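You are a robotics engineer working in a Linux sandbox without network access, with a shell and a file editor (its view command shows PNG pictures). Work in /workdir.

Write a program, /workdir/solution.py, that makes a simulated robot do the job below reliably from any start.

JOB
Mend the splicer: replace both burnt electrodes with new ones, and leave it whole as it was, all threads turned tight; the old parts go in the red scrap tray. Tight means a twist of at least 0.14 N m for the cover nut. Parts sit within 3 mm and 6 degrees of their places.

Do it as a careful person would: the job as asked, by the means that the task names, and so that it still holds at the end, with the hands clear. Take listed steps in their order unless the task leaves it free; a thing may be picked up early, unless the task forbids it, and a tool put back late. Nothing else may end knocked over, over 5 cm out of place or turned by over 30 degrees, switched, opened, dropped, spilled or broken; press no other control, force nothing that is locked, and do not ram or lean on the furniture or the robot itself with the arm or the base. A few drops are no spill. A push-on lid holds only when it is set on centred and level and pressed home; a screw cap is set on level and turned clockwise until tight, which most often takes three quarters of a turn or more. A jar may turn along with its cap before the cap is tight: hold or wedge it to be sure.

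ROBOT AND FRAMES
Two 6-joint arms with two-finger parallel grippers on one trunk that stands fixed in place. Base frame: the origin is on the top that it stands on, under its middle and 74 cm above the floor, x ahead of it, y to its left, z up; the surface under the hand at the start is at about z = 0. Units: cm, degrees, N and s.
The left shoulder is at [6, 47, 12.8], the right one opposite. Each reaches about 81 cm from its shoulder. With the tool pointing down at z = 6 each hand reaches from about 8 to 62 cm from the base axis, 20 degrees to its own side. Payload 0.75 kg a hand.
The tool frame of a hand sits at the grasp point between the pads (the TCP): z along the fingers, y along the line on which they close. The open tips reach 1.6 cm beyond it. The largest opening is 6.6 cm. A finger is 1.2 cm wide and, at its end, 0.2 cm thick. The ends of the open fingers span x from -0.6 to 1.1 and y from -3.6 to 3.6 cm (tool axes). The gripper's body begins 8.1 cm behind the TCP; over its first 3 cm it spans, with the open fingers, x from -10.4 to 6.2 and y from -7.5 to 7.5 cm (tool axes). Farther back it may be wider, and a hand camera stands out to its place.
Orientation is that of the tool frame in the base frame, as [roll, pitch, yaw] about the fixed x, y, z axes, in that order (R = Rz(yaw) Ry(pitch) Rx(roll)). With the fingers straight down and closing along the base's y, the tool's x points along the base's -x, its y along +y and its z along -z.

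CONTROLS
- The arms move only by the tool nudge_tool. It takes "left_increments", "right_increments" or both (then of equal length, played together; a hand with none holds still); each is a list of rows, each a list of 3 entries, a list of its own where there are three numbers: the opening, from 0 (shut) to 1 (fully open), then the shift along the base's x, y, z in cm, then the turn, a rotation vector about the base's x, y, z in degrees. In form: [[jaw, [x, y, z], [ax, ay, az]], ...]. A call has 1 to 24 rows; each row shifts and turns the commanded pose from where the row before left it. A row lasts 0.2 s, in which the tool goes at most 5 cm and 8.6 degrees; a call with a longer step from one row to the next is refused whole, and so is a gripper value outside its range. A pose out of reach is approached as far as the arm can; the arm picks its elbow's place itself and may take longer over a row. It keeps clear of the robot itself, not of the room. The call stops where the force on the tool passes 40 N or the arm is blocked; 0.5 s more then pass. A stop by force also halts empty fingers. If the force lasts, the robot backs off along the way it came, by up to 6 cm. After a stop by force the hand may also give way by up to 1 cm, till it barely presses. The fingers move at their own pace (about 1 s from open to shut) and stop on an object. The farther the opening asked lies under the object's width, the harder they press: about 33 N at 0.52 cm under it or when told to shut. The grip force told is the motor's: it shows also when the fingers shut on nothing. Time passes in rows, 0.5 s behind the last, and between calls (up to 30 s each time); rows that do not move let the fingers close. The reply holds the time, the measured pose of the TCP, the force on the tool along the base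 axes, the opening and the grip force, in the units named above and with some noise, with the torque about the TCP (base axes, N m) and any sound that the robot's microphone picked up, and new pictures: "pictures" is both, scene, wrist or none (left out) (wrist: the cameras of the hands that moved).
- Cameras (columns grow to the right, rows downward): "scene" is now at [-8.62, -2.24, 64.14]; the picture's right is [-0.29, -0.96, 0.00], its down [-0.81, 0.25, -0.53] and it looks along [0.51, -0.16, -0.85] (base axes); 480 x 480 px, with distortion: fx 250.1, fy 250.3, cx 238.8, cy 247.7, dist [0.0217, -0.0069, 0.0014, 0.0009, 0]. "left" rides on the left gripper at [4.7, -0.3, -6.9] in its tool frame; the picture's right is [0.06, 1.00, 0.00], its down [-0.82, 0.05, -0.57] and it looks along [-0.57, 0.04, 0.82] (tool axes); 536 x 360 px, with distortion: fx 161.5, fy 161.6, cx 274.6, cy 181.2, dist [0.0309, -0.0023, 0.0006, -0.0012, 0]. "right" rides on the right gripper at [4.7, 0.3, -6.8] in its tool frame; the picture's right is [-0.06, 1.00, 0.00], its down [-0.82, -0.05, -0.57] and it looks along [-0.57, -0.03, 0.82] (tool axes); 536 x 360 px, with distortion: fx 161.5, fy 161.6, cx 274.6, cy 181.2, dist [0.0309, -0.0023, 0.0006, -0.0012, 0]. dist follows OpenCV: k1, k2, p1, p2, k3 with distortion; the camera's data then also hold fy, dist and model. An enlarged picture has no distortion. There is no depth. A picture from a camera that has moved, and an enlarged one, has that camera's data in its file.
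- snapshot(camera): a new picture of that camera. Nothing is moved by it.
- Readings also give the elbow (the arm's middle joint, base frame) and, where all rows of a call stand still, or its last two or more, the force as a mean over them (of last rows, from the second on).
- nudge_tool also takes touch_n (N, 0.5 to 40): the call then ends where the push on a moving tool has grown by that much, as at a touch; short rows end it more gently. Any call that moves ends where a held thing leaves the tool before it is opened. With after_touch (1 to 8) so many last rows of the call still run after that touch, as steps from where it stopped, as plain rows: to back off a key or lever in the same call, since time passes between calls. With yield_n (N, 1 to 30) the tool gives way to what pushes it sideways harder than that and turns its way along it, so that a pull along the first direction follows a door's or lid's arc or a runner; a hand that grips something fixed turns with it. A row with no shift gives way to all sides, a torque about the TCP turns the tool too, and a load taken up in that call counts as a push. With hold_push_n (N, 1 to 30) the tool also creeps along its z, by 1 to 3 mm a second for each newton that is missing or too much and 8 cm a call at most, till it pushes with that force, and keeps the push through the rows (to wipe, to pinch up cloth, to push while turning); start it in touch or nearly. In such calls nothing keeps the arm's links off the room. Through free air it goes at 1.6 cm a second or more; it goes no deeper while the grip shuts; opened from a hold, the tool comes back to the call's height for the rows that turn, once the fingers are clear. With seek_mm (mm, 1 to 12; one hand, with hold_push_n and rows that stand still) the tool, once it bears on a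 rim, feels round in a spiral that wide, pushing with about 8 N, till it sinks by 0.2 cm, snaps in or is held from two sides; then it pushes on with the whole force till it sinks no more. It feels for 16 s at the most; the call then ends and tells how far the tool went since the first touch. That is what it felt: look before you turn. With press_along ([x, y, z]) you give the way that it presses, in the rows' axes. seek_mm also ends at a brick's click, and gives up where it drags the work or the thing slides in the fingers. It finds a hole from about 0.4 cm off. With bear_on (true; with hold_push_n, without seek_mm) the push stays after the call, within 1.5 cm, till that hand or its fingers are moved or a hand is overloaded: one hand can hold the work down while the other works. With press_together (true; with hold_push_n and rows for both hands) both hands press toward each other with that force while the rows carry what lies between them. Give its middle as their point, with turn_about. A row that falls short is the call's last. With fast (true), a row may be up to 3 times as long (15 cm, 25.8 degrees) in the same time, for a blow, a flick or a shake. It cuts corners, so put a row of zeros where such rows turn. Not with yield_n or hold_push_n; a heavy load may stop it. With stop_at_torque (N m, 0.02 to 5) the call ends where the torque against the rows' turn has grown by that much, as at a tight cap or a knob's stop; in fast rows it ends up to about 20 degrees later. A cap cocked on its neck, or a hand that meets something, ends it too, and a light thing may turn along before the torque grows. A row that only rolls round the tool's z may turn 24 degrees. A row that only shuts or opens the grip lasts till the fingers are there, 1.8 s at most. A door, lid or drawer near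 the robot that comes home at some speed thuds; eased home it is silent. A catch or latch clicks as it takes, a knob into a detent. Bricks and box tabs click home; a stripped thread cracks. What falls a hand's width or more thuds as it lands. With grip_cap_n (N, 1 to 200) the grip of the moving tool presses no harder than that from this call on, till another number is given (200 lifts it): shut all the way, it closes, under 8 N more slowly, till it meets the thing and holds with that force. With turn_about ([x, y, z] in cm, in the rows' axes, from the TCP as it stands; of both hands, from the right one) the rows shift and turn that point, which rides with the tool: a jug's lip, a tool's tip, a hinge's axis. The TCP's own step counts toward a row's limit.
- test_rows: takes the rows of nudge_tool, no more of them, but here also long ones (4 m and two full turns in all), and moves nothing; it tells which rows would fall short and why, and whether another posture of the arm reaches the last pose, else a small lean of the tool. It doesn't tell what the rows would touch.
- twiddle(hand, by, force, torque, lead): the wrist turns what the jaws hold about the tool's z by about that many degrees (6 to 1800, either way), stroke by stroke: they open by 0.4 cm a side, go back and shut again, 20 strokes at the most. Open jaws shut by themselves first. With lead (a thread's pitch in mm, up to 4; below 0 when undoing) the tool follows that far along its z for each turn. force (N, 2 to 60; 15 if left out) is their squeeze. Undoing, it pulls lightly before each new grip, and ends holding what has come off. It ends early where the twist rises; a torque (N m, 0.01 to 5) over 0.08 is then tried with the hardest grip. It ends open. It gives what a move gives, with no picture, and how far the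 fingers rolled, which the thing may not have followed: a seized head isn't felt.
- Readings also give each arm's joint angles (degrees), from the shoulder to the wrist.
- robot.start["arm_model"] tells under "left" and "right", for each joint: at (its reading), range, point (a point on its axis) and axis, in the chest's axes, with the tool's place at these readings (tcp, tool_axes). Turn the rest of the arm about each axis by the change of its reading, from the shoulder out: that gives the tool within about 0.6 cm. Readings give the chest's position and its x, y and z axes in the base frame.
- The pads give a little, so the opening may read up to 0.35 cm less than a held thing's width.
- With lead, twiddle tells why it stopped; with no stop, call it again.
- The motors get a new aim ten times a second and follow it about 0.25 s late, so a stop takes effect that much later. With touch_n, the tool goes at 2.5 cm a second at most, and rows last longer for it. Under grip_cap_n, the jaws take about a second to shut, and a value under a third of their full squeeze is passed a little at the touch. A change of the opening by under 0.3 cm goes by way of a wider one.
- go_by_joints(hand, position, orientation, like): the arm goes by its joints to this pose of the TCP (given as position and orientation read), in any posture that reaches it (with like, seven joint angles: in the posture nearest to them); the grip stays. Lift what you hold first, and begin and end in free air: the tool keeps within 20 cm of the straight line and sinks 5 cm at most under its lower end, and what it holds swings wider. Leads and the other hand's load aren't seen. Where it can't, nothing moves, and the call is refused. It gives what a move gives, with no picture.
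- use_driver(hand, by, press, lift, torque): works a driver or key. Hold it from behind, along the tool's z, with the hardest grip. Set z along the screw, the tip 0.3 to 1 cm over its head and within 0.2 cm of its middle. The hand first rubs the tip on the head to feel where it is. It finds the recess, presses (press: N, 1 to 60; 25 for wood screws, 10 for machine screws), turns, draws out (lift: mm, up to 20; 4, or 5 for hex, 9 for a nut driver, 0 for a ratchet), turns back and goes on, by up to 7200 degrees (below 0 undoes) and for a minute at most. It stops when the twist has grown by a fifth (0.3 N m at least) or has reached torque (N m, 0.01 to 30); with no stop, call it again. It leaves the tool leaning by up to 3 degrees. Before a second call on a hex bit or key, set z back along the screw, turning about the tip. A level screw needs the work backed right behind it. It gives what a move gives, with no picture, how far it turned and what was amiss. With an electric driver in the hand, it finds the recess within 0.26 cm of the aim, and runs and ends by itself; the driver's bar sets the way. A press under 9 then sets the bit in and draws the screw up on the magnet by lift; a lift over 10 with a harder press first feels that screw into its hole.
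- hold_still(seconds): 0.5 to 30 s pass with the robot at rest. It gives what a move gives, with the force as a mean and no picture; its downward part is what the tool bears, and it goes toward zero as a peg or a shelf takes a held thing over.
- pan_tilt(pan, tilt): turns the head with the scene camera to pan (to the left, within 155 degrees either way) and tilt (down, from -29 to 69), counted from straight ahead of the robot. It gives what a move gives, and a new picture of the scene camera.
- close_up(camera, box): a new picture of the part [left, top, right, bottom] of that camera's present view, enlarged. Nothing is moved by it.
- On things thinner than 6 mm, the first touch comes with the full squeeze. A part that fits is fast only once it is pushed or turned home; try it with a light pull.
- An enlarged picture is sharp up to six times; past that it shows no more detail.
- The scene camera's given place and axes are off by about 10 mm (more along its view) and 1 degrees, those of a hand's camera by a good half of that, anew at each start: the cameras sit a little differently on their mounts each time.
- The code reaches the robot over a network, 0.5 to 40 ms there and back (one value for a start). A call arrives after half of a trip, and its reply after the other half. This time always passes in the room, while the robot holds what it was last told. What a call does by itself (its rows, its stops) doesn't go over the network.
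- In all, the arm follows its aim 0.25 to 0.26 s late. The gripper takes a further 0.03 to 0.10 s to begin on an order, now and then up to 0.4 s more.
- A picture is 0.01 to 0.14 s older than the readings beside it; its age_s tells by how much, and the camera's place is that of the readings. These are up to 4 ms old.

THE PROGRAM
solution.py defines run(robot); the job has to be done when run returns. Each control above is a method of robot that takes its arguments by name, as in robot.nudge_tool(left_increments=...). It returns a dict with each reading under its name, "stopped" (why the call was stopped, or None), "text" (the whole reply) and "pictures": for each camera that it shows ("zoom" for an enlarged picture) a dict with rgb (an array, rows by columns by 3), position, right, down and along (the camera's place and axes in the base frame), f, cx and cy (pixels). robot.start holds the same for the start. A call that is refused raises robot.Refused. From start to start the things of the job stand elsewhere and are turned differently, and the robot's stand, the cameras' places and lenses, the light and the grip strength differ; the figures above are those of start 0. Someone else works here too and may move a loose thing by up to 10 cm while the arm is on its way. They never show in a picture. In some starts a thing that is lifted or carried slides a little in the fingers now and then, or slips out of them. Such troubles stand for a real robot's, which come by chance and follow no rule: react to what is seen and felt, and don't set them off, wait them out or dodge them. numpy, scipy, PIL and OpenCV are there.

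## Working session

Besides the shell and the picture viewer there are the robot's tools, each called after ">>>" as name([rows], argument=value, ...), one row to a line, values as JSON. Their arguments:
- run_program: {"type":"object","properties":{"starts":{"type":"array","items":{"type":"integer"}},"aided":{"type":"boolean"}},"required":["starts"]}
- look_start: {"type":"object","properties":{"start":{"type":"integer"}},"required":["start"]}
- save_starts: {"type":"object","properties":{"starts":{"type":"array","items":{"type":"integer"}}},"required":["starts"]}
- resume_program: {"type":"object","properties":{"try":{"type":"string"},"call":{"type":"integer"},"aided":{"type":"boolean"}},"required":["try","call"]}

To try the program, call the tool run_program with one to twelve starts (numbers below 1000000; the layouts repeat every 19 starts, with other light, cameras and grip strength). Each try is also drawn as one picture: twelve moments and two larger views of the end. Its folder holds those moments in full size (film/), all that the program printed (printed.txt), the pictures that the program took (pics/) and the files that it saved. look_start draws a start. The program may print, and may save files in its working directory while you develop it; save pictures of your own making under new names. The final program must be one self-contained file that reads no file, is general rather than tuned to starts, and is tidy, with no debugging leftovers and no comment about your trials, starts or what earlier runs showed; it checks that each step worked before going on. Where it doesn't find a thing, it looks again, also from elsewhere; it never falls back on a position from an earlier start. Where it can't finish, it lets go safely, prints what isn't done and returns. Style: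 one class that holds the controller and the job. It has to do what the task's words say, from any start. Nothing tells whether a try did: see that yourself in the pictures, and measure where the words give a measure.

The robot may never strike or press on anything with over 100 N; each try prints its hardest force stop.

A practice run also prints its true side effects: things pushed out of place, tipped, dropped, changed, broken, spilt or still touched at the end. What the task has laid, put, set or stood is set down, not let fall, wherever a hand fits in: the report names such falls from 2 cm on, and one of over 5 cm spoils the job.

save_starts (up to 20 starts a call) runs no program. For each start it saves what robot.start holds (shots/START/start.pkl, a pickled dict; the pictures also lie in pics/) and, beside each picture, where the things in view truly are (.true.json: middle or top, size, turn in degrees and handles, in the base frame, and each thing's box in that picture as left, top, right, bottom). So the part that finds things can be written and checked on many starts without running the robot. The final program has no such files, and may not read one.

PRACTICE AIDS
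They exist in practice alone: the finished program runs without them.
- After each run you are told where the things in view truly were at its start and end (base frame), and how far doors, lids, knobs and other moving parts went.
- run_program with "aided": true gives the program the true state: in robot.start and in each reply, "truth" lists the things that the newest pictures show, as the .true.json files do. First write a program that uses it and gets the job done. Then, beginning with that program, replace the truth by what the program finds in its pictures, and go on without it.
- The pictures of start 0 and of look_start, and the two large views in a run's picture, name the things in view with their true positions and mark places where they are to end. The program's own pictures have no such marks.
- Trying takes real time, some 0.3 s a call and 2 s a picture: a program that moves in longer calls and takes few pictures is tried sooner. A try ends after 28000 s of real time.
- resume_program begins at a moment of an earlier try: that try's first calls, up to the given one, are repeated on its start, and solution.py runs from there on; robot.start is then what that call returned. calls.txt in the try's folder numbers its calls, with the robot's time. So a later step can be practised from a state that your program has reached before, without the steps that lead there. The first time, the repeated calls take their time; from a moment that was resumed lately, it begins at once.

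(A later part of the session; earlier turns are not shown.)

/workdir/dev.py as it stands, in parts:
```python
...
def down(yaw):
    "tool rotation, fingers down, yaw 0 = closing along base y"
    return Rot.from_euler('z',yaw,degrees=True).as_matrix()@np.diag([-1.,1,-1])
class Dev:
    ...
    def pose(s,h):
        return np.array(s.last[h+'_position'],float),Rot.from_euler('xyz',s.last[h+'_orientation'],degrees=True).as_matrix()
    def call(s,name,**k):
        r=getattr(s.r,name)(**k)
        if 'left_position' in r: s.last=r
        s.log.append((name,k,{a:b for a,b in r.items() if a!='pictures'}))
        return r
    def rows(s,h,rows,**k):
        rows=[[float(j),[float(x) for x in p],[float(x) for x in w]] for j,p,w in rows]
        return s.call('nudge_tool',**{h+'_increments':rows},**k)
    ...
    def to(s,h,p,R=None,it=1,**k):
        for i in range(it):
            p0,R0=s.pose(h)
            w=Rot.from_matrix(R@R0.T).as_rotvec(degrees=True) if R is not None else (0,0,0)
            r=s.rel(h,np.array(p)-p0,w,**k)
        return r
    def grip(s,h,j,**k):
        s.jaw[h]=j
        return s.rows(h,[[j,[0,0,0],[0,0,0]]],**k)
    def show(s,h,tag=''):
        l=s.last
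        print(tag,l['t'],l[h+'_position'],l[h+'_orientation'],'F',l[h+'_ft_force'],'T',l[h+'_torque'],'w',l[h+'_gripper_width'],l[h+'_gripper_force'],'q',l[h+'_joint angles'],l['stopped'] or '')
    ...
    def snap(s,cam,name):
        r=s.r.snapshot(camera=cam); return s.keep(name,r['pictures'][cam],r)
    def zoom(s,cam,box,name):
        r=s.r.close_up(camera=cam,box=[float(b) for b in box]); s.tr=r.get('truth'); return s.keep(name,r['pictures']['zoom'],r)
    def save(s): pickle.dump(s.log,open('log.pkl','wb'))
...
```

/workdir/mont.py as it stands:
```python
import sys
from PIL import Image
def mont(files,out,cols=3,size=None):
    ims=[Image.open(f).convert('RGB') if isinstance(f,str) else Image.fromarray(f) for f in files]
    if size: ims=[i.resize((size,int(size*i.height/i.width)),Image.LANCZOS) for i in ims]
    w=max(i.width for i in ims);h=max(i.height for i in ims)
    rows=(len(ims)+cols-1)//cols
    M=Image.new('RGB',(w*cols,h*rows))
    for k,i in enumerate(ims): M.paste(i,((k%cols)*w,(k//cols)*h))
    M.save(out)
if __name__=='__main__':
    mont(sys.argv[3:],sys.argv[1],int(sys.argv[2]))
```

>>> run_program(starts=[0], aided=true)

```text
start 0: the program ran to its end; ended at 34 s after 25 calls; force stops 0; side effects: none; picture: runs/005_start0/film.png
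truly, at the start (base frame, cm): splicer body middle [18.7, 2.2, 6.3], turned -89.0 degrees; new electrode middle [11.6, -15.7, 0.6], turned -150.0 degrees; new electrode middle [24.8, -9.0, 0.6], turned -50.0 degrees; wind hood middle [18.8, 2.2, 12.9], turned -89.0 degrees; red scrap tray top [19.5, -27.0, 0.4], turned -90.0 degrees; leaflet middle [39.8, -12.6, 13.3], turned -91.0 degrees; red scrap tray middle [19.5, -27.0, 1.3], turned -90.0 degrees; electrode holder middle [6.0, -23.5, 0.5], turned -90.0 degrees
truly, at the end (base frame, cm): splicer body middle [18.7, 2.2, 6.3], turned -89.0 degrees; new electrode middle [11.6, -15.7, 0.6], turned -150.0 degrees; electrode cover middle [16.1, 2.2, 10.9], turned -89.0 degrees; new electrode middle [24.8, -9.0, 0.6], turned -50.0 degrees; electrode cover middle [21.5, 2.2, 10.9], turned -89.0 degrees; mirror bridge middle [18.8, 3.1, 12.2], turned -89.0 degrees; cover nut middle [16.1, 0.4, 12.6], turned -89.0 degrees; cover nut middle [21.5, 0.4, 12.6], turned -89.0 degrees; wind hood middle [18.4, 24.4, 2.9], turned -90.0 degrees; burnt electrode middle [16.9, 2.2, 10.6], turned -89.0 degrees; burnt electrode middle [20.7, 2.2, 10.6], turned 91.0 degrees; red scrap tray top [19.5, -27.0, 0.4], turned -90.0 degrees; leaflet middle [39.8, -12.6, 13.3], turned -91.0 degrees; electrode holder middle [6.0, -23.5, 0.5], turned -90.0 degrees; red scrap tray middle [19.5, -27.0, 1.3], turned -90.0 degrees
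T [-0.36, -0.22, 0.03] w 1.32 32.6 q [60.2, -9.7, 0.0, 134.6, 0.6, 53.7, -30.3] stopped in row 9 (left hand): the force on the tool changed by as much as was asked; the commanded pose now lies on the row's line, as far along as the tool got
up 29.0 [18.78, 24.45, 20.81] [-179.8, 0.8, 89.8] F [0.3, -1.4, -4.5] T [-0.19, -0.03, -0.01] w 3.92 0.0 q [60.0, -19.0, 0.0, 113.5, 0.6, 85.1, -30.2] 
c 33.7 [18.63, 2.18, 19.02] [179.7, -0.3, 89.7] F [-2.4, 11.6, -3.9] T [-0.17, -0.11, 0.02] w 6.6 0.1 q [74.4, 21.7, 0.0, 67.3, -0.3, 91.3, -15.9] 
[{'name': 'splicer body', 'centre': [18.7, 2.2, 6.3], 'size': [14.8, 15.0, 12.6], 'yaw': -89.0, 'tilt': 0, 'foot_top_z': [0.0, 12.6]}, {'name': 'new electrode', 'centre': [11.6, -15.7, 0.6], 'size': [1.2, 3.2, 1.2], 'yaw': -150.0, 'tilt': 0, 'foot_top_z': [0.0, 1.2]}, {'name': 'electrode cover', 'centre': [16.1, 2.2, 10.9], 'size': [5.3, 2.2, 1.7], 'yaw': -89.0, 'tilt': 0, 'foot_top_z': [10.0, 11.7]}, {'name': 'new electrode', 'centre': [24.8, -9.0, 0.6], 'size': [1.2, 3.2, 1.2], 'yaw': -50.0, 'tilt': 0, 'foot_top_z': [0.0, 1.2]}, {'name': 'electrode cover', 'centre': [21.5, 2.2, 10.9], 'size': [5.3, 2.2, 1.7], 'yaw': -89.0, 'tilt': 0, 'foot_top_z': [10.0, 11.7]}, {'name': 'mirror bridge', 'centre': [18.8, 3.1, 12.2], 'size': [3.1, 7.2, 1.0], 'yaw': -89.0, 'tilt': 0, 'foot_top_z': [11.7, 12.7]}, {'name': 'cover nut', 'centre': [16.1, 0.4, 12.6], 'size': [2.2, 2.2, 1.8], 'yaw': -89.0, 'tilt': 0, 'foot_top_z': [11.7, 13.5]}, {'name': 'cover nut', 'centre': [21.5, 0.4, 12.6], 'size': [2.2, 2.2, 1.8], 'yaw': -89.0, 'tilt': 0, 'foot_top_z': [11.7, 13.5]}, {'name': 'wind hood', 'centre': [18.4, 24.4, 2.9], 'size': [10.4, 9.6, 5.7], 'yaw': -90.0, 'tilt': 0, 'foot_top_z': [0.0, 5.7]}, {'name': 'burnt electrode', 'centre': [16.9, 2.2, 10.6], 'size':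 [1.2, 3.2, 1.2], 'yaw': -89.0, 'tilt': 0, 'foot_top_z': [10.0, 11.2]}, {'name': 'burnt electrode', 'centre': [20.7, 2.2, 10.6], 'size': [1.2, 3.2, 1.2], 'yaw': 91.0, 'tilt': 0, 'foot_top_z': [10.0, 11.2]}, {'name': 'red scrap tray', 'top': [19.5, -27.0, 0.4], 'size': [11.4, 8.4], 'yaw': -90.0}, {'name': 'leaflet', 'centre': [39.8, -12.6, 13.3], 'size': [42.0, 19.3, 26.5], 'yaw': -91.0, 'tilt': 0, 'foot_top_z': [0.0, 26.5]}, {'name': 'electrode holder', 'centre': [6.0, -23.5, 0.5], 'size': [8.0, 7.2, 1.0], 'yaw': -90.0, 'tilt': 0, 'foot_top_z': [0.0, 1.0]}, {'name': 'red scrap tray', 'centre': [19.5, -27.0, 1.3], 'size': [12.0, 9.0, 2.5], 'yaw': -90.0, 'tilt': 0, 'foot_top_z': [0.0, 2.5]}]
```

```bash
cd /workdir/runs/005_start0; grep -v '^\[' printed.txt | cut -c1-170; python3 ../../mont.py /tmp/a.png 3 w1.png w2.png w4.png s1.png s3.png w5.png
```

```text
b 6.2 [18.87, 2.33, 24.37] [-178.9, 0.2, 90.2] F [0.0, -2.1, 3.5] T [0.22, -0.04, 0.0] w 6.6 0.0 q [73.5, 23.0, 0.0, 55.0, 1.1, 102.2, -16.2] 
c 8.2 [18.79, 2.12, 18.53] [179.9, -0.6, 90.1] F [4.1, -12.9, 1.1] T [0.14, 0.1, 0.0] w 6.6 0.0 q [74.2, 22.3, 0.0, 67.4, -0.3, 91.0, -15.7] 
c 10.6 [18.82, 2.23, 16.47] [179.9, -0.2, 90.1] F [4.0, -12.5, 2.3] T [0.19, -0.06, 0.01] w 4.0 0.1 q [74.1, 21.8, 0.0, 72.0, -0.2, 86.3, -15.9] 
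grip 12.2 [19.2, 2.27, 16.29] [179.8, 0.2, 90.5] F [5.9, -15.1, 0.3] T [0.35, 0.06, 0.0] w 1.32 32.7 q [73.6, 21.7, 0.0, 72.4, -0.1, 85.7, -15.9] 
up 14.5 [18.95, 2.43, 25.0] [179.7, 0.9, 90.3] F [-4.0, 12.6, -7.0] T [-0.17, -0.13, 0.04] w 1.32 33.3 q [73.8, 22.1, 0.0, 55.1, -0.1, 101.8, -16.0] 
side 17.2 [18.97, 24.05, 25.42] [179.7, 1.2, 90.1] F [3.1, -6.8, 2.3] T [-0.12, -0.18, -0.01] w 1.32 33.2 q [60.2, -18.7, 0.0, 104.4, 0.3, 93.2, -29.6] 
STOP stopped in row 9 (left hand): the force on the tool changed by as much as was asked; the commanded pose now lies on the row's line, as far along as the tool got
down 26.1 [18.74, 24.44, 6.26] [179.7, 1.5, 89.9] F [0.0, 0.8, -2.5] T [-0.36, -0.22, 0.03] w 1.32 32.6 q [60.2, -9.7, 0.0, 134.6, 0.6, 53.7, -30.3] stopped in row 9 (lef
up 29.0 [18.78, 24.45, 20.81] [-179.8, 0.8, 89.8] F [0.3, -1.4, -4.5] T [-0.19, -0.03, -0.01] w 3.92 0.0 q [60.0, -19.0, 0.0, 113.5, 0.6, 85.1, -30.2] 
c 33.7 [18.63, 2.18, 19.02] [179.7, -0.3, 89.7] F [-2.4, 11.6, -3.9] T [-0.17, -0.11, 0.02] w 6.6 0.1 q [74.4, 21.7, 0.0, 67.3, -0.3, 91.3, -15.9] 
```

View /tmp/a.png

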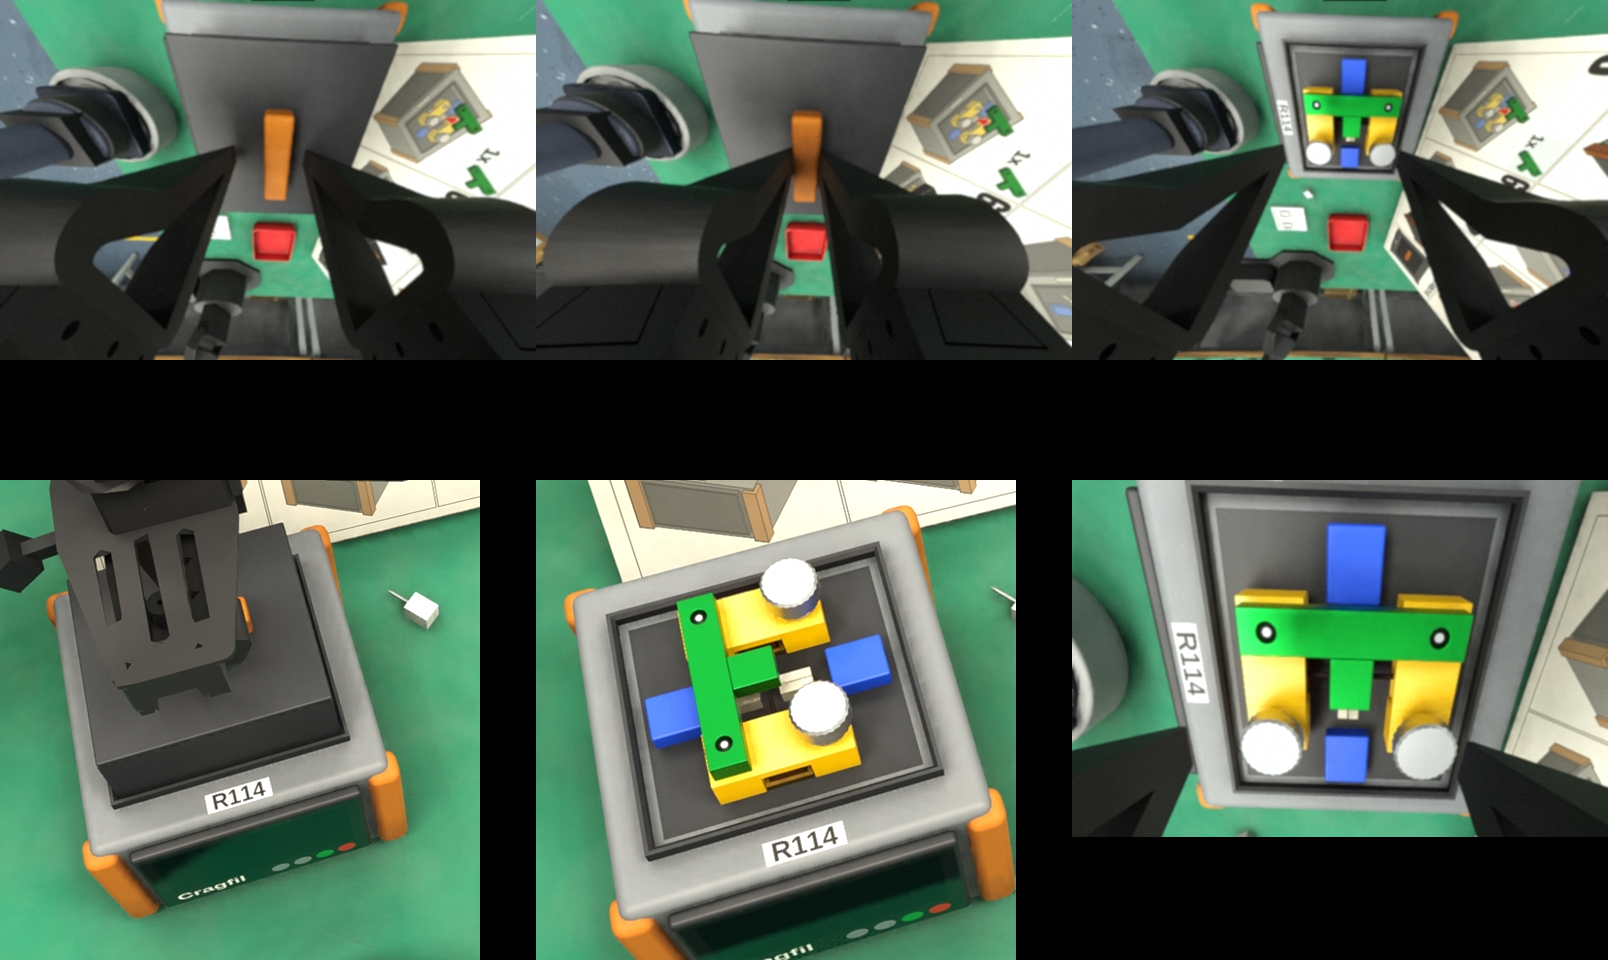

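```bash
cd /workdir; cat runs/005_start0/calls.txt | tail -5; cat > kin.py <<'E'
import numpy as np
from scipy.spatial.transform import Rotation as Rot
IDX=[0,1,3,4,5,6]
def rotv(v): return Rot.from_rotvec(v).as_matrix()
class Kin:
    def __init__(s,model,chest=(0,0,12.8)):
        s.at=np.radians(np.array(model['at'])[IDX]); s.rng=np.radians(np.array(model['range'])[IDX])
        s.pt=np.array(model['point'])[IDX]+chest; s.ax=np.array(model['axis'])[IDX]
        s.ax/=np.linalg.norm(s.ax,axis=1)[:,None]
        s.tcp=np.array(model['tcp'])+chest
        u,_,v=np.linalg.svd(np.array(model['tool_axes']).T); s.R=u@v
    def fk(s,q):
        R=np.eye(3);t=np.zeros(3);P=[];A=[]
        for i in range(6):
            P.append(R@s.pt[i]+t);A.append(R@s.ax[i])
            Ri=rotv(s.ax[i]*(q[i]-s.at[i]))
            t=R@(s.pt[i]-Ri@s.pt[i])+t; R=R@Ri
        p=R@s.tcp+t;P=np.array(P);A=np.array(A)
        J=np.vstack([np.cross(A,p-P).T,A.T])
        return p,R@s.R,J,P
    def ik(s,p,R,q):
        q=np.array(q,float)
        for i in range(40):
            p0,R0,J,_=s.fk(q)
            e=np.r_[p-p0,Rot.from_matrix(R@R0.T).as_rotvec()]
            d=np.linalg.solve(J,e); m=np.abs(d).max()
            q+=d*min(1,0.3/max(m,1e-9))
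            if m<1e-7:break
        return q
E
python3 - <<'E'
import sys; sys.path.insert(0,'/workdir')
from kin import *
import pickle
np.set_printoptions(precision=2,suppress=True,linewidth=200)
st=pickle.load(open('shots/0/start.pkl','rb'))
L=pickle.load(open('runs/004_start0/log.pkl','rb'))
h='right';K=Kin(st['arm_model'][h])
pc=None
for n,k,r in L[4:]:
    q=np.radians(np.array(r[h+'_joint angles'])[IDX]);p,R,J,_=K.fk(q)
    pr=np.array(r[h+'_position']);Rr=Rot.from_euler('xyz',r[h+'_orientation'],degrees=True).as_matrix()
    if pc is None: pc=pr.copy();Rc=Rr.copy()
    else:
        for row in k.get(h+'_increments',[]): pc=pc+row[1]
    qc=K.ik(pc,Rc,q);qm=K.ik(pr,Rr,q)
    tau=-J.T@np.r_[np.array(r[h+'_ft_force'])/100,r[h+'_torque']]
    print(p-pr,np.degrees(qm),np.degrees(qc-qm),tau)
E
```

```text
21 30.5 s nudge_tool
22 33.0 s nudge_tool
23 33.7 s nudge_tool
24 33.7 s snapshot
25 33.9 s close_up
[ 0.03  0.01 -0.03] [ 75.01  38.01  30.6    0.45 111.76 -15.37] [0. 0. 0. 0. 0. 0.] [-0.02  1.78  2.2  -0.1   1.54  0.02]
[ 0.04  0.   -0.01] [ 75.06  37.96  30.74   0.34 111.65 -15.35] [-0.16  0.19 -0.39  0.1   0.22 -0.12] [ 0.01  1.49  1.98 -0.05  1.46 -0.  ]
[ 0.02  0.01 -0.02] [ 75.01  38.01  31.01   0.42 111.44 -15.48] [-0.22  0.28 -0.92  0.03  0.54 -0.1 ] [0.35 1.57 2.59 0.07 2.18 0.04]
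[ 0.04  0.   -0.06] [ 75.03  37.92  31.31   0.42 111.24 -15.46] [-0.35  0.51 -1.47  0.03  0.86 -0.23] [ 0.08  0.59  1.41 -0.02  1.34  0.02]
[ 0.02 -0.   -0.04] [ 74.92  37.92  31.35   0.41 111.2  -15.67] [-0.34  0.66 -1.79  0.03  1.03 -0.13] [-0.24  0.65  1.49 -0.13  1.4  -0.02]
[ 0.   -0.   -0.04] [ 74.9   37.94  31.31   0.42 111.22 -15.59] [-0.43  0.78 -2.01  0.03  1.13 -0.31] [-0.61  0.65  1.49 -0.24  1.45 -0.  ]
[0.02 0.   0.05] [ 74.82  37.99  31.22   0.41 111.26 -15.77] [-0.46  0.89 -2.21  0.03  1.22 -0.24] [ 0.18  0.72  1.3   0.02  1.13 -0.02]
[0.03 0.04 0.  ] [ 74.74  37.96  30.96   0.37 111.33 -15.87] [-0.48  1.07 -2.23  0.08  1.29 -0.25] [-0.44 -1.85 -2.77 -0.18 -2.23  0.01]
[-0.01 -0.01 -0.04] [ 74.6   38.13  30.46   0.4  111.56 -16.  ] [-0.45  1.06 -2.02  0.05  1.19 -0.22] [-0.08 -2.04 -3.02 -0.06 -2.43  0.04]
[-0.01 -0.01 -0.04] [ 74.63  38.08  30.55   0.3  111.49 -16.  ] [-0.38  0.95 -1.82  0.15  1.12 -0.12] [-0.09 -0.33 -0.76 -0.04 -0.69 -0.02]
[-0.    0.01  0.  ] [ 74.63  38.1   30.5    0.3  111.53 -16.  ] [-0.27  0.77 -1.48  0.15  0.96 -0.01] [ 0.28 -0.71 -1.04  0.11 -0.79  0.03]
[-0.01  0.   -0.02] [ 74.59  38.04  30.67   0.4  111.44 -15.9 ] [-0.12  0.69 -1.38  0.05  0.91 -0.  ] [0.26 1.47 1.99 0.08 1.49 0.03]
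[ 0.01  0.   -0.01] [ 74.61  37.99  30.78   0.4  111.38 -15.78] [-0.04  0.59 -1.22  0.05  0.85 -0.01] [-0.27 -0.04 -0.11 -0.14 -0.11  0.03]
[ 0.03 -0.01 -0.01] [ 74.64  38.01  30.74   0.4  111.4  -15.76] [ 0.05  0.42 -0.91  0.05  0.71  0.07] [-0.03 -0.25 -0.07 -0.08  0.11  0.04]
[ 0.01  0.   -0.02] [ 74.81  38.03  30.69   0.4  111.43 -15.58] [-0.02  0.26 -0.6   0.05  0.56  0.  ] [-0.04 -0.07 -0.08 -0.08 -0.04  0.04]
[ 0.01  0.02 -0.06] [ 75.01  38.03  31.2    0.39 111.33 -15.39] [-0.11  0.12 -0.85  0.06  0.54 -0.09] [-0.08  1.52  2.72 -0.07  2.4   0.05]
[0.01 0.   0.04] [ 75.01  38.01  31.26   0.39 111.29 -15.39] [-0.    0.   -0.66  0.06  0.46  0.02] [0.34 1.43 2.64 0.1  2.35 0.01]
[-0.03  0.02 -0.06] [ 75.06  38.08  31.12   0.39 111.37 -15.34] [-0.02  0.45 -1.47  0.06  0.82  0.  ] [ 0.1  -1.91 -2.06  0.03 -1.24  0.  ]
[ 0.01  0.01 -0.02] [ 75.14  38.12  30.12   0.33 111.79 -15.28] [-0.07  0.96 -1.47  0.12  0.86 -0.02] [ 0.39 -2.05 -3.17  0.1  -2.63  0.04]
[-0.04  0.03 -0.01] [ 75.15  38.39  29.46   0.38 111.99 -15.25] [-0.06  1.26 -1.88  0.07  1.15 -0.02] [ 0.26 -1.63 -3.17  0.05 -3.02  0.02]
[-0.03  0.02 -0.02] [ 75.17  38.45  29.33   0.38 112.06 -15.23] [-0.04  1.81 -2.88  0.07  1.61 -0.  ] [ 0.44 -1.77 -3.26  0.18 -3.04  0.01]
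[-0.    0.01 -0.03] [ 75.21  39.26  27.83   0.36 112.84 -15.19] [-0.06  1.66 -2.62  0.1   1.4  -0.01] [-0.07 -1.99 -3.29 -0.04 -3.    0.02]
[ 0.01  0.01 -0.02] [ 75.21  39.87  26.71   0.39 113.26 -15.18] [-0.03  1.77 -2.85  0.07  1.61  0.01] [ 0.58 -1.85 -3.19  0.15 -3.05  0.  ]
[0.05 0.02 0.01] [ 75.25  40.62  25.36   0.39 113.86 -15.13] [-0.04  1.81 -3.01  0.07  1.73  0.  ] [ 0.17 -1.72 -2.89  0.06 -2.85  0.02]
[-0.04  0.03  0.04] [ 75.25  41.53  23.59   0.39 114.71 -15.13] [-0.01  1.82 -3.    0.07  1.72  0.03] [ 0.39 -1.22 -2.44  0.11 -2.67  0.02]
[0.01 0.02 0.01] [ 75.29  41.56  25.19   0.34 114.   -15.11] [-0.08  0.87 -2.84  0.12  1.59 -0.02] [-0.39  1.56  2.71 -0.18  2.69  0.01]
[ 0.    0.   -0.03] [ 75.29  41.53  25.27   0.34 113.95 -15.11] [-0.11  0.1  -1.41  0.12  0.92 -0.05] [ 0.11  1.14  2.66  0.02  2.93 -0.  ]
[-0.01  0.02 -0.03] [ 75.28  41.07  27.07   0.3  113.12 -15.14] [-0.13 -0.15 -1.85  0.15  1.11 -0.07] [-0.61  1.21  3.56 -0.25  4.04 -0.01]
[ 0.01  0.01 -0.01] [ 75.3   40.36  28.34   0.3  112.57 -15.12] [-0.18 -0.09 -1.9   0.15  1.1  -0.12] [-0.34  1.4   3.75 -0.17  4.06  0.01]
[ 0.   -0.01  0.03] [ 75.3   40.3   28.45   0.3  112.52 -15.12] [-0.21 -0.65 -0.86  0.15  0.62 -0.15] [0.34 1.04 3.44 0.04 3.9  0.  ]
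[ 0.02  0.01 -0.  ] [ 75.31  39.16  30.54   0.33 111.46 -15.11] [-0.24 -0.09 -1.89  0.12  1.18 -0.19] [ 0.06  1.74  4.02 -0.    4.01 -0.01]
[ 0.01 -0.    0.04] [ 75.32  39.03  30.82   0.3  111.41 -15.11] [-0.28 -0.5  -1.17  0.15  0.78 -0.22] [-0.47  1.39  4.06 -0.21  4.28 -0.03]
[0.01 0.   0.03] [ 75.31  38.63  31.59   0.3  111.03 -15.12] [-0.3  -0.62 -0.99  0.15  0.72 -0.24] [-0.09  1.52  4.15 -0.06  4.25  0.04]
[ 0.01  0.02 -0.01] [ 75.3   38.61  31.56   0.3  111.09 -15.13] [-0.29 -0.39 -1.55  0.15  1.04 -0.23] [ 0.41 -2.22 -1.22  0.11  0.09  0.  ]
[0.01 0.02 0.01] [ 75.28  38.61  31.     0.36 111.46 -15.13] [-0.28 -0.17 -1.6   0.1   1.07 -0.23] [-0.3  -1.95 -1.27 -0.11 -0.17  0.  ]
[-0.    0.01  0.01] [ 75.29  38.44  30.71   0.31 111.71 -15.13] [-0.28  0.24 -1.94  0.14  1.22 -0.22] [-0.08 -1.73 -1.55 -0.06 -0.7  -0.01]
[-0.02  0.03  0.01] [ 75.27  38.5   29.7    0.29 112.33 -15.16] [-0.27  0.42 -1.59  0.16  1.01 -0.2 ] [ 0.21 -2.28 -2.31  0.07 -1.35 -0.03]
[-0.01 -0.01  0.02] [ 75.27  38.68  28.79   0.35 112.87 -15.13] [-0.26  0.49 -1.37  0.11  0.9  -0.22] [ 0.36 -2.08 -2.65  0.11 -2.    0.02]
[-0.01  0.02  0.06] [ 75.27  38.66  28.62   0.35 113.07 -15.14] [-0.26  0.8  -1.92  0.11  1.15 -0.21] [-0.08 -1.82 -2.58 -0.04 -2.1   0.01]
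[ 0.   -0.01 -0.03] [ 75.3   38.66  28.11   0.3  113.35 -15.12] [-0.29  1.08 -2.16  0.16  1.32 -0.22] [-0.1  -1.78 -2.69 -0.01 -2.31  0.02]
[-0.02  0.01 -0.03] [ 75.25  39.32  26.01   0.36 114.6  -15.14] [-0.25  0.74 -0.86  0.1   0.56 -0.2 ] [ 0.52 -1.7  -2.89  0.17 -2.75 -0.01]
[-0.01  0.03 -0.07] [ 75.24  39.07  26.5    0.39 114.27 -15.14] [-0.24  0.68 -0.55  0.07  0.41 -0.2 ] [-0.54  1.32  0.92 -0.23  0.23  0.02]
[-0.01  0.03 -0.  ] [ 75.28  38.84  28.67   0.29 113.02 -15.15] [-0.27  0.61 -1.97  0.16  1.19 -0.2 ] [-0.67  1.43  2.63 -0.28  2.5  -0.02]
[-0.02  0.01 -0.02] [ 75.28  39.01  28.43   0.29 113.1  -15.15] [-0.27  0.17 -1.01  0.16  0.67 -0.2 ] [-0.32  0.97  2.15 -0.11  2.15 -0.01]
[0.01 0.01 0.03] [ 75.28  39.02  29.61   0.36 112.43 -15.12] [-0.27 -0.1  -1.51  0.1   0.91 -0.23] [ 0.26  1.55  3.46  0.08  3.44 -0.03]
[ 0.    0.   -0.02] [ 75.28  38.97  29.71   0.36 112.39 -15.12] [-0.27 -0.29 -0.95  0.09  0.54 -0.23] [-0.11  0.49  2.07 -0.03  2.37 -0.  ]
[-0.01  0.02  0.01] [ 75.26  38.85  30.31   0.36 111.92 -15.15] [-0.25 -0.4  -0.91  0.09  0.61 -0.21] [-0.09  1.77  3.63 -0.07  3.47 -0.04]
[-0.    0.01  0.03] [ 75.29  38.53  31.4    0.3  111.33 -15.14] [-0.28 -0.31 -1.39  0.15  0.8  -0.23] [-0.39  1.07  3.82 -0.15  4.14 -0.  ]
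[-0.01  0.02 -0.03] [ 75.28  38.4   31.72   0.33 111.05 -15.14] [-0.27 -0.38 -1.12  0.12  0.71 -0.22] [ 0.12  0.93  3.61  0.01  3.95 -0.04]
[-0.02  0.01 -0.04] [ 75.26  38.4   31.61   0.33 111.15 -15.16] [-0.25 -0.39 -1.01  0.12  0.6  -0.21] [-0.08  1.31  3.45 -0.04  3.48 -0.01]
```

```bash
cd /workdir; cat >> dev.py <<'E'
from kin import *
def kin_of(h,start=0):
    return Kin(pickle.load(open('/workdir/shots/%d/start.pkl'%start,'rb'))['arm_model'][h])
E
cat > solution.py <<'E'
import sys; sys.path.insert(0,'/workdir')
from dev import *
import time
def run(robot):
    d=Dev(robot); h='left'; K=kin_of(h)
    print([k for k in robot.start])
    pc=np.array([18.8,2.2,20.]);Rc=down(-90)
    r=d.call('go_by_joints',hand=h,position=list(pc),orientation=list(Rot.from_matrix(Rc).as_euler('xyz',degrees=True)))
    d.show(h,'gbj')
    q0=K.ik(pc,Rc,np.radians(np.array(r[h+'_joint angles'])[IDX]))
    out=[]
    def go(q,n=1,rest=0):
        nonlocal pc,Rc
        p,R,_,_=K.fk(q)
        w=Rot.from_matrix(R@Rc.T).as_rotvec(degrees=True)
        r=d.rows(h,[[1,(p-pc)/n,w/n]]*n+[[1,[0,0,0],[0,0,0]]]*rest); pc,Rc=p,R
        pm,Rm=d.pose(h); qm=K.ik(pm,Rm,q)
        out.append((np.degrees(q-q0),np.degrees(qm-q0),r[h+'_ft_force'],r[h+'_torque'],r['t']))
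    t0=time.time()
    seq=list(np.arange(0,2.01,.1))+list(np.arange(2,-2.01,-.1))+list(np.arange(-2,2.01,.1))+list(np.arange(2,-2.01,-.5))+list(np.arange(-2,2.01,.5))+[0,0,0,-2,0,0,2,0,0]
    for a in seq: go(q0+np.radians(a)*np.array([1,1,-1,1,1,1]))
    print('real',time.time()-t0,len(seq))
    pickle.dump((q0,out),open('hyst.pkl','wb'))
    d.save()
E
```

```text
(no output)
```

>>> resume_program(try="005_start0", call=23, aided=true)

```text
start 0: the program ran to its end; ended at 129 s after 131 calls; force stops 0; side effects: none; picture: runs/006_start0/film.png
truly, at the start (base frame, cm): splicer body middle [18.7, 2.2, 6.3], turned -89.0 degrees; new electrode middle [11.6, -15.7, 0.6], turned -150.0 degrees; new electrode middle [24.8, -9.0, 0.6], turned -50.0 degrees; wind hood middle [18.8, 2.2, 12.9], turned -89.0 degrees; red scrap tray top [19.5, -27.0, 0.4], turned -90.0 degrees; leaflet middle [39.8, -12.6, 13.3], turned -91.0 degrees; red scrap tray middle [19.5, -27.0, 1.3], turned -90.0 degrees; electrode holder middle [6.0, -23.5, 0.5], turned -90.0 degrees
truly, at the end (base frame, cm): splicer body middle [18.7, 2.2, 6.3], turned -89.0 degrees; new electrode middle [11.6, -15.7, 0.6], turned -150.0 degrees; electrode cover middle [16.1, 2.2, 10.9], turned -89.0 degrees; new electrode middle [24.8, -9.0, 0.6], turned -50.0 degrees; electrode cover middle [21.5, 2.2, 10.9], turned -89.0 degrees; mirror bridge middle [18.8, 3.1, 12.2], turned -89.0 degrees; cover nut middle [16.1, 0.4, 12.6], turned -89.0 degrees; cover nut middle [21.5, 0.4, 12.6], turned -89.0 degrees; wind hood middle [18.4, 24.4, 2.9], turned -90.0 degrees; red scrap tray top [19.5, -27.0, 0.4], turned -90.0 degrees; leaflet middle [39.8, -12.6, 13.3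], turned -91.0 degrees; electrode holder middle [6.0, -23.5, 0.5], turned -90.0 degrees; red scrap tray middle [19.5, -27.0, 1.3], turned -90.0 degrees
['stopped', 'text', 't', 'left_position', 'left_orientation', 'left_ft_force', 'left_torque', 'left_gripper_width', 'left_gripper_force', 'left_joint angles', 'left_elbow', 'right_position', 'right_orientation', 'right_ft_force', 'right_torque', 'right_gripper_width', 'right_gripper_force', 'right_joint angles', 'right_elbow', "left joints allow a turn about the tool's z of", 'chest position', 'chest axes', 'head pan, tilt', 'truth', 'pictures', 'arm_model']
gbj 34.4 [18.67, 2.35, 19.27] [-179.9, -0.9, 89.8] F [-3.2, 11.9, -4.3] T [-0.15, -0.14, 0.04] w 6.6 0.0 q [74.2, 22.0, 0.0, 66.3, -0.2, 92.6, -16.0] 
real 69.9242639541626 130
```

```bash
cd /workdir; python3 -c "import matplotlib; print(matplotlib.__version__)"; python3 -c "import cv2,scipy,numpy; print(cv2.__version__,scipy.__version__,numpy.__version__)"; pip list 2>/dev/null | head -30
```

```text
4.12.0 1.16.1 2.3.5Traceback (most recent call last):
  File "<string>", line 1, in <module>
    import matplotlib; print(matplotlib.__version__)
    ^^^^^^^^^^^^^^^^^
ModuleNotFoundError: No module named 'matplotlib'
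```

```bash
cd /workdir; cat > plot.py <<'E'
import cv2,numpy as np
COL=[(200,0,0),(0,0,220),(0,150,0),(0,140,200),(150,0,150),(90,90,90)]
def plot(series,title='',W=420,H=300):
    im=np.full((H,W,3),255,np.uint8)
    X=np.concatenate([s[0] for s in series]);Y=np.concatenate([s[1] for s in series])
    x0,x1,y0,y1=X.min(),X.max()+1e-9,Y.min(),Y.max()+1e-9
    f=lambda x,y:(int(45+(x-x0)/(x1-x0)*(W-55)),int(H-20-(y-y0)/(y1-y0)*(H-40)))
    for t in np.linspace(0,1,5):
        y=y0+t*(y1-y0);cv2.line(im,f(x0,y),f(x1,y),(225,225,225));cv2.putText(im,'%.2f'%y,(0,f(x0,y)[1]),0,.38,(0,0,0))
        x=x0+t*(x1-x0);cv2.line(im,f(x,y0),f(x,y1),(225,225,225));cv2.putText(im,'%.2f'%x,(f(x,y0)[0]-20,H-5),0,.38,(0,0,0))
    for k,(x,y) in enumerate(series):
        P=np.array([f(a,b) for a,b in zip(x,y)]);cv2.polylines(im,[P],False,COL[k%6],1,16)
        for p in P:cv2.circle(im,tuple(int(a) for a in p),1,COL[k%6],-1)
    cv2.putText(im,title,(50,12),0,.45,(0,0,0));return im
def grid(ims,cols,out):
    while len(ims)%cols: ims.append(np.full_like(ims[0],255))
    cv2.imwrite(out,np.vstack([np.hstack(ims[i:i+cols]) for i in range(0,len(ims),cols)]))
E
python3 - <<'E'
import sys; sys.path.insert(0,'/workdir')
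from dev import *
from plot import *
q0,out=pickle.load(open('runs/006_start0/hyst.pkl','rb'))
C=np.array([o[0] for o in out]);M=np.array([o[1] for o in out]);n=np.arange(len(C))
K=kin_of('left')
ims=[plot([(n,C[:,j]-M[:,j]),(n,C[:,j]*.2)],'err j%d'%j) for j in range(6)]
T=[]
for o in out:
    p,R,J,P=K.fk(q0+np.radians(o[1])); T.append(-J.T@np.r_[np.array(o[2])/100,o[3]])
T=np.array(T)
ims+=[plot([(n,T[:,j])],'tau j%d'%j) for j in range(6)]
grid(ims,3,'/tmp/a.png')
E
```

```text
(no output)
```

View /tmp/a.png

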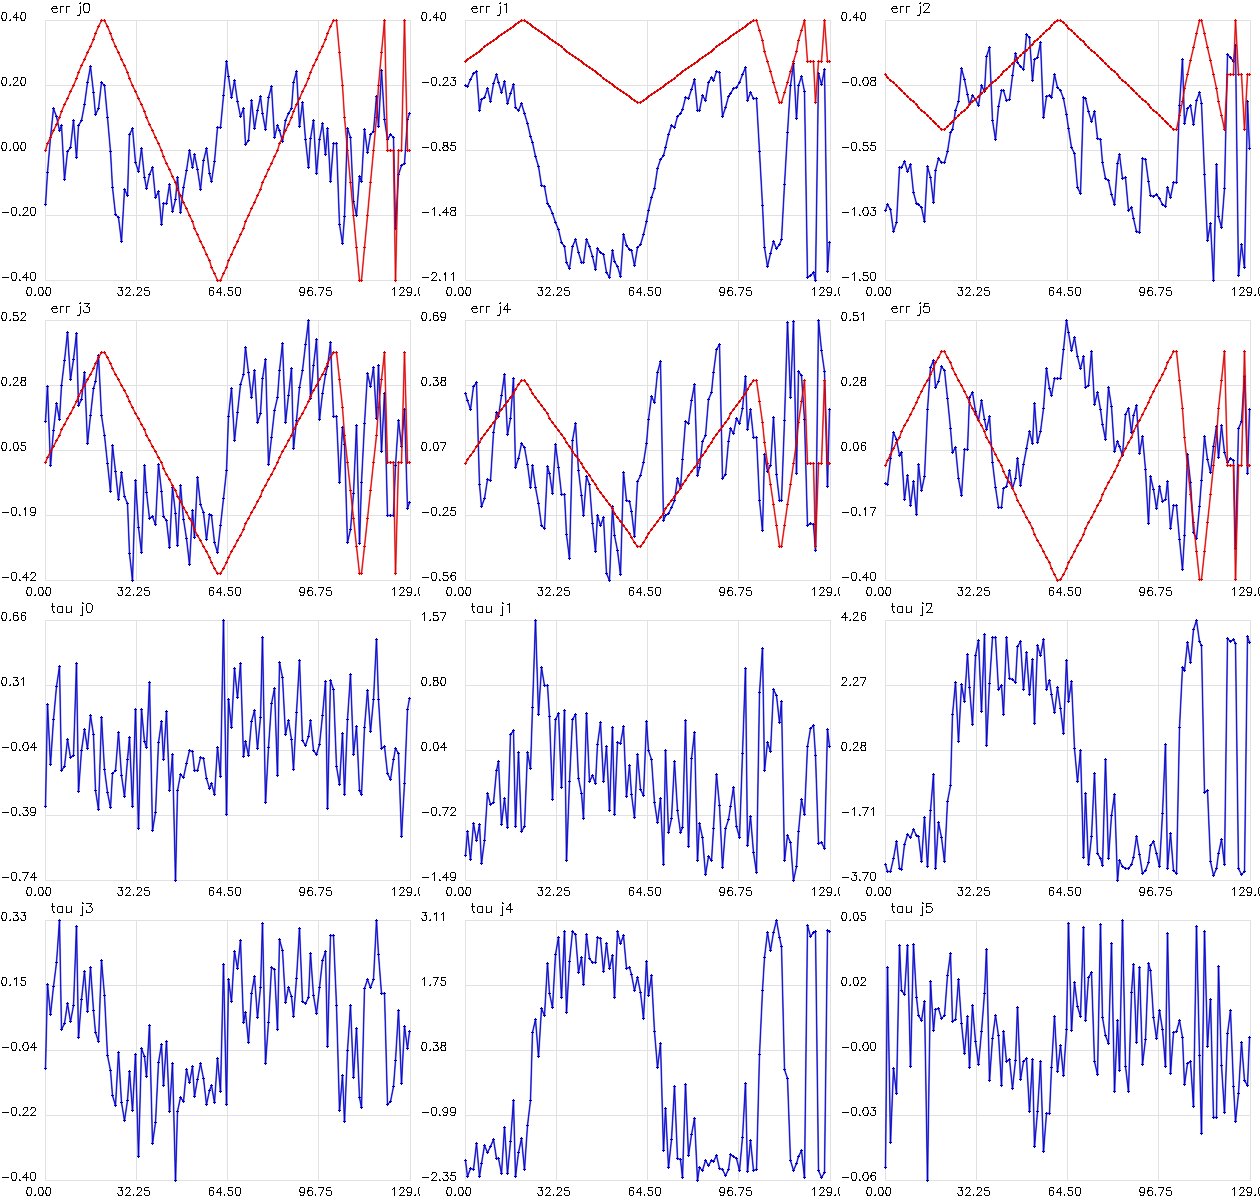

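```bash
cd /workdir; python3 - <<'E'
import sys; sys.path.insert(0,'/workdir')
from dev import *
from plot import *
q0,out=pickle.load(open('runs/006_start0/hyst.pkl','rb'))
C=np.array([o[0] for o in out]);M=np.array([o[1] for o in out]);n=np.arange(len(C))
ims=[plot([(n[:104],C[:104,j]),(n[:104],M[:104,j])],'j%d'%j,600,400) for j in range(6)]
grid(ims,3,'/tmp/a.png')
for i in range(103,130): print(C[i],M[i],out[i][2],out[i][3])
E
```

```text
[ 2.  2. -2.  2.  2.  2.] [ 1.98  2.36 -1.21  1.83  1.88  2.14] [-3.0, 11.6, -5.0] [-0.19, -0.13, 0.0]
[ 1.5  1.5 -1.5  1.5  1.5  1.5] [ 1.73  2.37 -1.27  1.57  1.68  1.76] [0.2, -2.8, 2.4] [0.21, 0.15, -0.01]
[ 1.  1. -1.  1.  1.  1.] [ 1.29  2.39 -1.11  0.87  1.33  1.36] [2.4, -9.0, 4.2] [0.16, 0.15, 0.0]
[ 0.5  0.5 -0.5  0.5  0.5  0.5] [ 0.71  2.29 -0.14  0.43  0.45  0.74] [2.7, -12.5, 1.5] [0.18, 0.15, 0.02]
[0. 0. 0. 0. 0. 0.] [-0.07  1.98  0.25  0.29  0.04 -0.04] [4.5, -14.9, 2.6] [0.21, 0.14, 0.01]
[-0.5 -0.5  0.5 -0.5 -0.5 -0.5] [-0.54  1.35  0.73 -0.26 -0.49 -0.44] [4.4, -12.1, 1.8] [0.06, 0.09, 0.01]
[-1. -1.  1. -1. -1. -1.] [-0.84  0.73  1.37 -0.89 -1.22 -0.77] [4.3, -14.6, 3.9] [0.14, 0.15, 0.03]
[-1.5 -1.5  1.5 -1.5 -1.5 -1.5] [-1.3   0.3   1.69 -1.63 -1.45 -1.24] [5.4, -15.8, 4.1] [0.18, 0.15, -0.04]
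[-2. -2.  2. -2. -2. -2.] [-1.92 -0.23  2.13 -1.71 -1.82 -1.86] [4.1, -14.0, 3.1] [0.12, 0.15, 0.01]
[-2. -2.  2. -2. -2. -2.] [-1.9  -0.28  2.21 -1.93 -1.82 -1.95] [3.6, -12.8, 3.3] [0.05, 0.14, 0.04]
[-1.5 -1.5  1.5 -1.5 -1.5 -1.5] [-1.56 -0.31  2.23 -1.64 -1.71 -1.6 ] [-0.1, 1.2, -3.3] [-0.16, -0.16, -0.05]
[-1. -1.  1. -1. -1. -1.] [-0.99 -0.31  2.22 -1.32 -1.68 -1.02] [0.1, 1.7, -2.5] [-0.07, -0.08, 0.0]
[-0.5 -0.5  0.5 -0.5 -0.5 -0.5] [-0.55 -0.27  1.59 -0.77 -0.82 -0.48] [-3.0, 10.5, -4.3] [-0.18, -0.19, -0.02]
[0. 0. 0. 0. 0. 0.] [-0.06  0.02  1.5  -0.34 -0.69 -0.07] [-2.7, 10.9, -4.9] [-0.04, -0.1, 0.03]
[ 0.5  0.5 -0.5  0.5  0.5  0.5] [0.34 1.05 0.16 0.34 0.55 0.36] [-1.9, 11.1, -4.8] [-0.17, -0.14, 0.03]
[ 1.  1. -1.  1.  1.  1.] [0.93 1.24 0.04 0.65 0.56 0.97] [-2.1, 10.2, -3.8] [-0.17, -0.15, -0.03]
[ 1.5  1.5 -1.5  1.5  1.5  1.5] [ 1.26  1.65 -0.38  1.46  1.07  1.36] [-2.4, 9.2, -2.7] [-0.11, -0.14, 0.01]
[ 2.  2. -2.  2.  2.  2.] [ 1.91  2.29 -1.17  1.75  1.78  1.95] [-3.0, 12.2, -3.5] [-0.14, -0.13, 0.03]
[0. 0. 0. 0. 0. 0.] [-0.03  2.08 -0.15  0.19  0.3  -0.01] [4.1, -15.7, 2.6] [0.19, 0.17, 0.0]
[0. 0. 0. 0. 0. 0.] [-0.05  2.07 -0.12  0.19  0.29 -0.03] [3.8, -14.8, 3.0] [0.22, 0.16, -0.01]
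[0. 0. 0. 0. 0. 0.] [-0.04  2.04 -0.1   0.19  0.3  -0.02] [4.0, -14.9, 3.0] [0.18, 0.14, 0.02]
[-2. -2.  2. -2. -2. -2.] [-1.76  0.11  1.78 -1.99 -1.58 -1.71] [4.8, -14.8, 2.5] [0.19, 0.16, 0.04]
[0. 0. 0. 0. 0. 0.] [ 0.07  0.11  1.47 -0.15 -0.69 -0.13] [-3.4, 11.3, -4.3] [-0.15, -0.16, 0.02]
[0. 0. 0. 0. 0. 0.] [ 0.05  0.22  1.24 -0.06 -0.55 -0.15] [-4.5, 11.8, -4.4] [-0.16, -0.14, 0.0]
[ 2.  2. -2.  2.  2.  2.] [ 2.04  2.08 -0.59  1.81  1.55  1.69] [-3.3, 11.9, -4.4] [-0.19, -0.12, 0.02]
[0. 0. 0. 0. 0. 0.] [-0.09  2.03  0.19  0.17  0.11  0.03] [4.7, -15.2, 3.0] [0.22, 0.16, 0.02]
[0. 0. 0. 0. 0. 0.] [-0.11  1.74  0.54  0.14 -0.26 -0.2 ] [4.8, -14.9, 2.5] [0.2, 0.14, 0.0]
```

View /tmp/a.png

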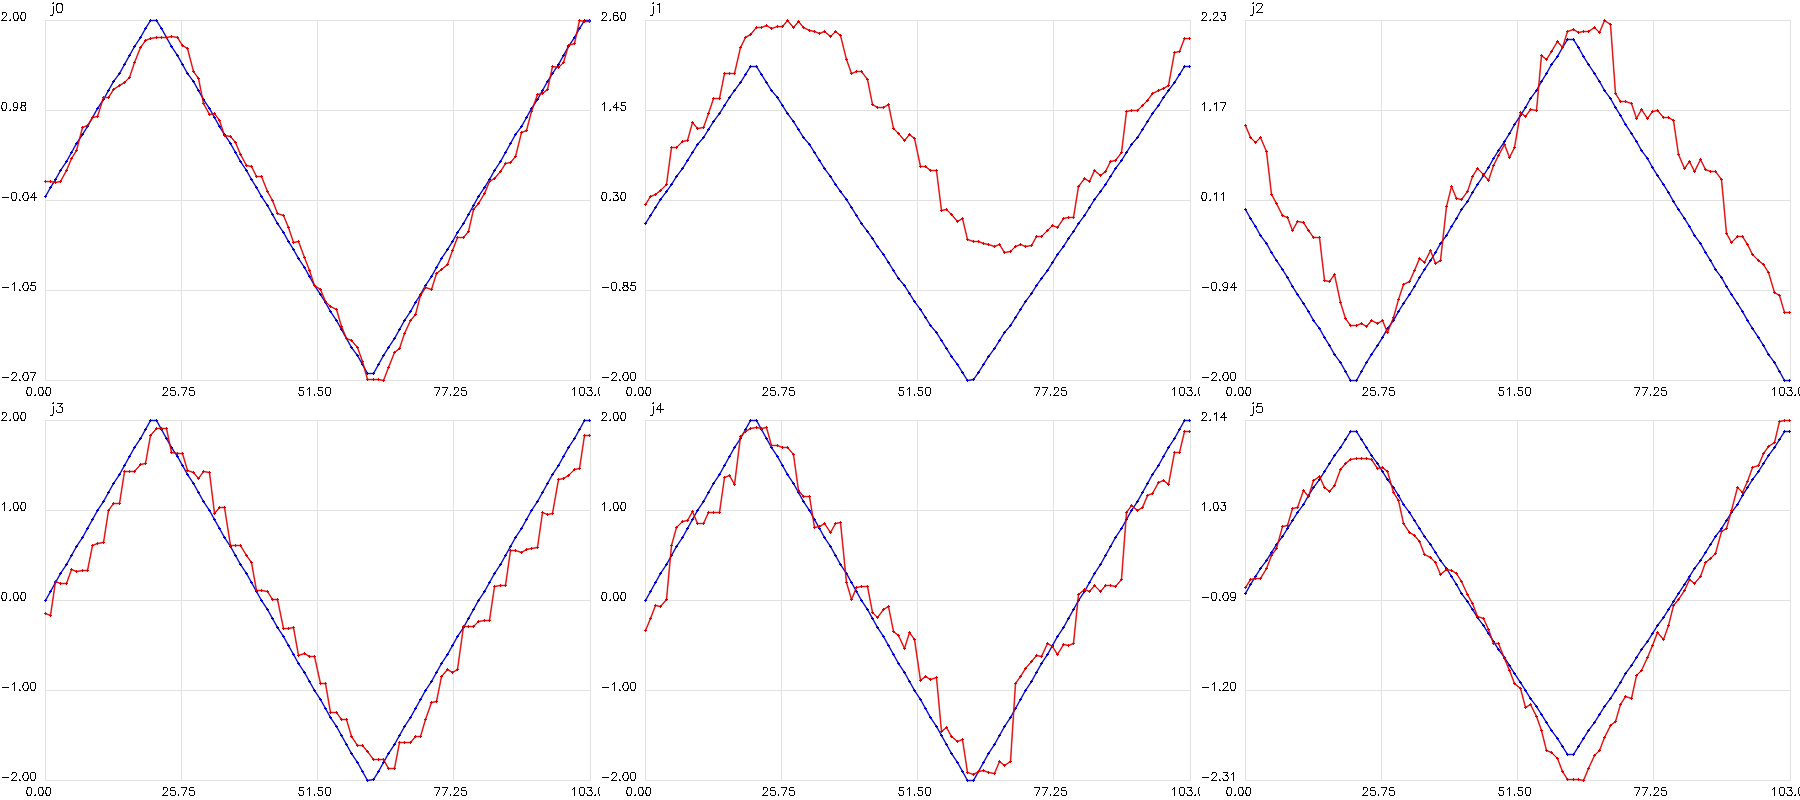

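```bash
cd /workdir; cat > solution.py <<'E'
import sys; sys.path.insert(0,'/workdir')
from dev import *
def run(robot):
    d=Dev(robot); h='left'
    d.to(h,[18.8,2.2,17],down(-90),it=2); d.show(h)
    d.zoom(h,[140,10,408,190],'v0')
    d.zoom(h,[205,60,340,150],'v0z')
    d.to(h,[18.8,2.2,17],down(-135),it=2); d.show(h)
    d.zoom(h,[140,10,408,190],'v1')
    d.to(h,[18.8,2.2,17],down(-180),it=2); d.show(h)
    d.zoom(h,[140,10,408,190],'v2')
    d.to(h,[18.8,2.2,17],down(-45),it=2); d.show(h)
    d.zoom(h,[140,10,408,190],'v3')
    d.to(h,[18.8,2.2,17],down(0),it=2); d.show(h)
    d.zoom(h,[140,10,408,190],'v4')
    d.to(h,[18.8,2.2,21],down(-90),it=2); d.show(h)
    d.zoom(h,[140,10,408,190],'v5')
    d.to(h,[30,28,12],down(-90),it=1); d.show(h)
    for j in (1,0.5,0.25,0):
        d.grip(h,j); d.show(h)
        d.snap(h,'f%d'%(j*100))
        d.zoom(h,[190,115,350,222],'fz%d'%(j*100))
    d.save()
E
```

```text
(no output)
```

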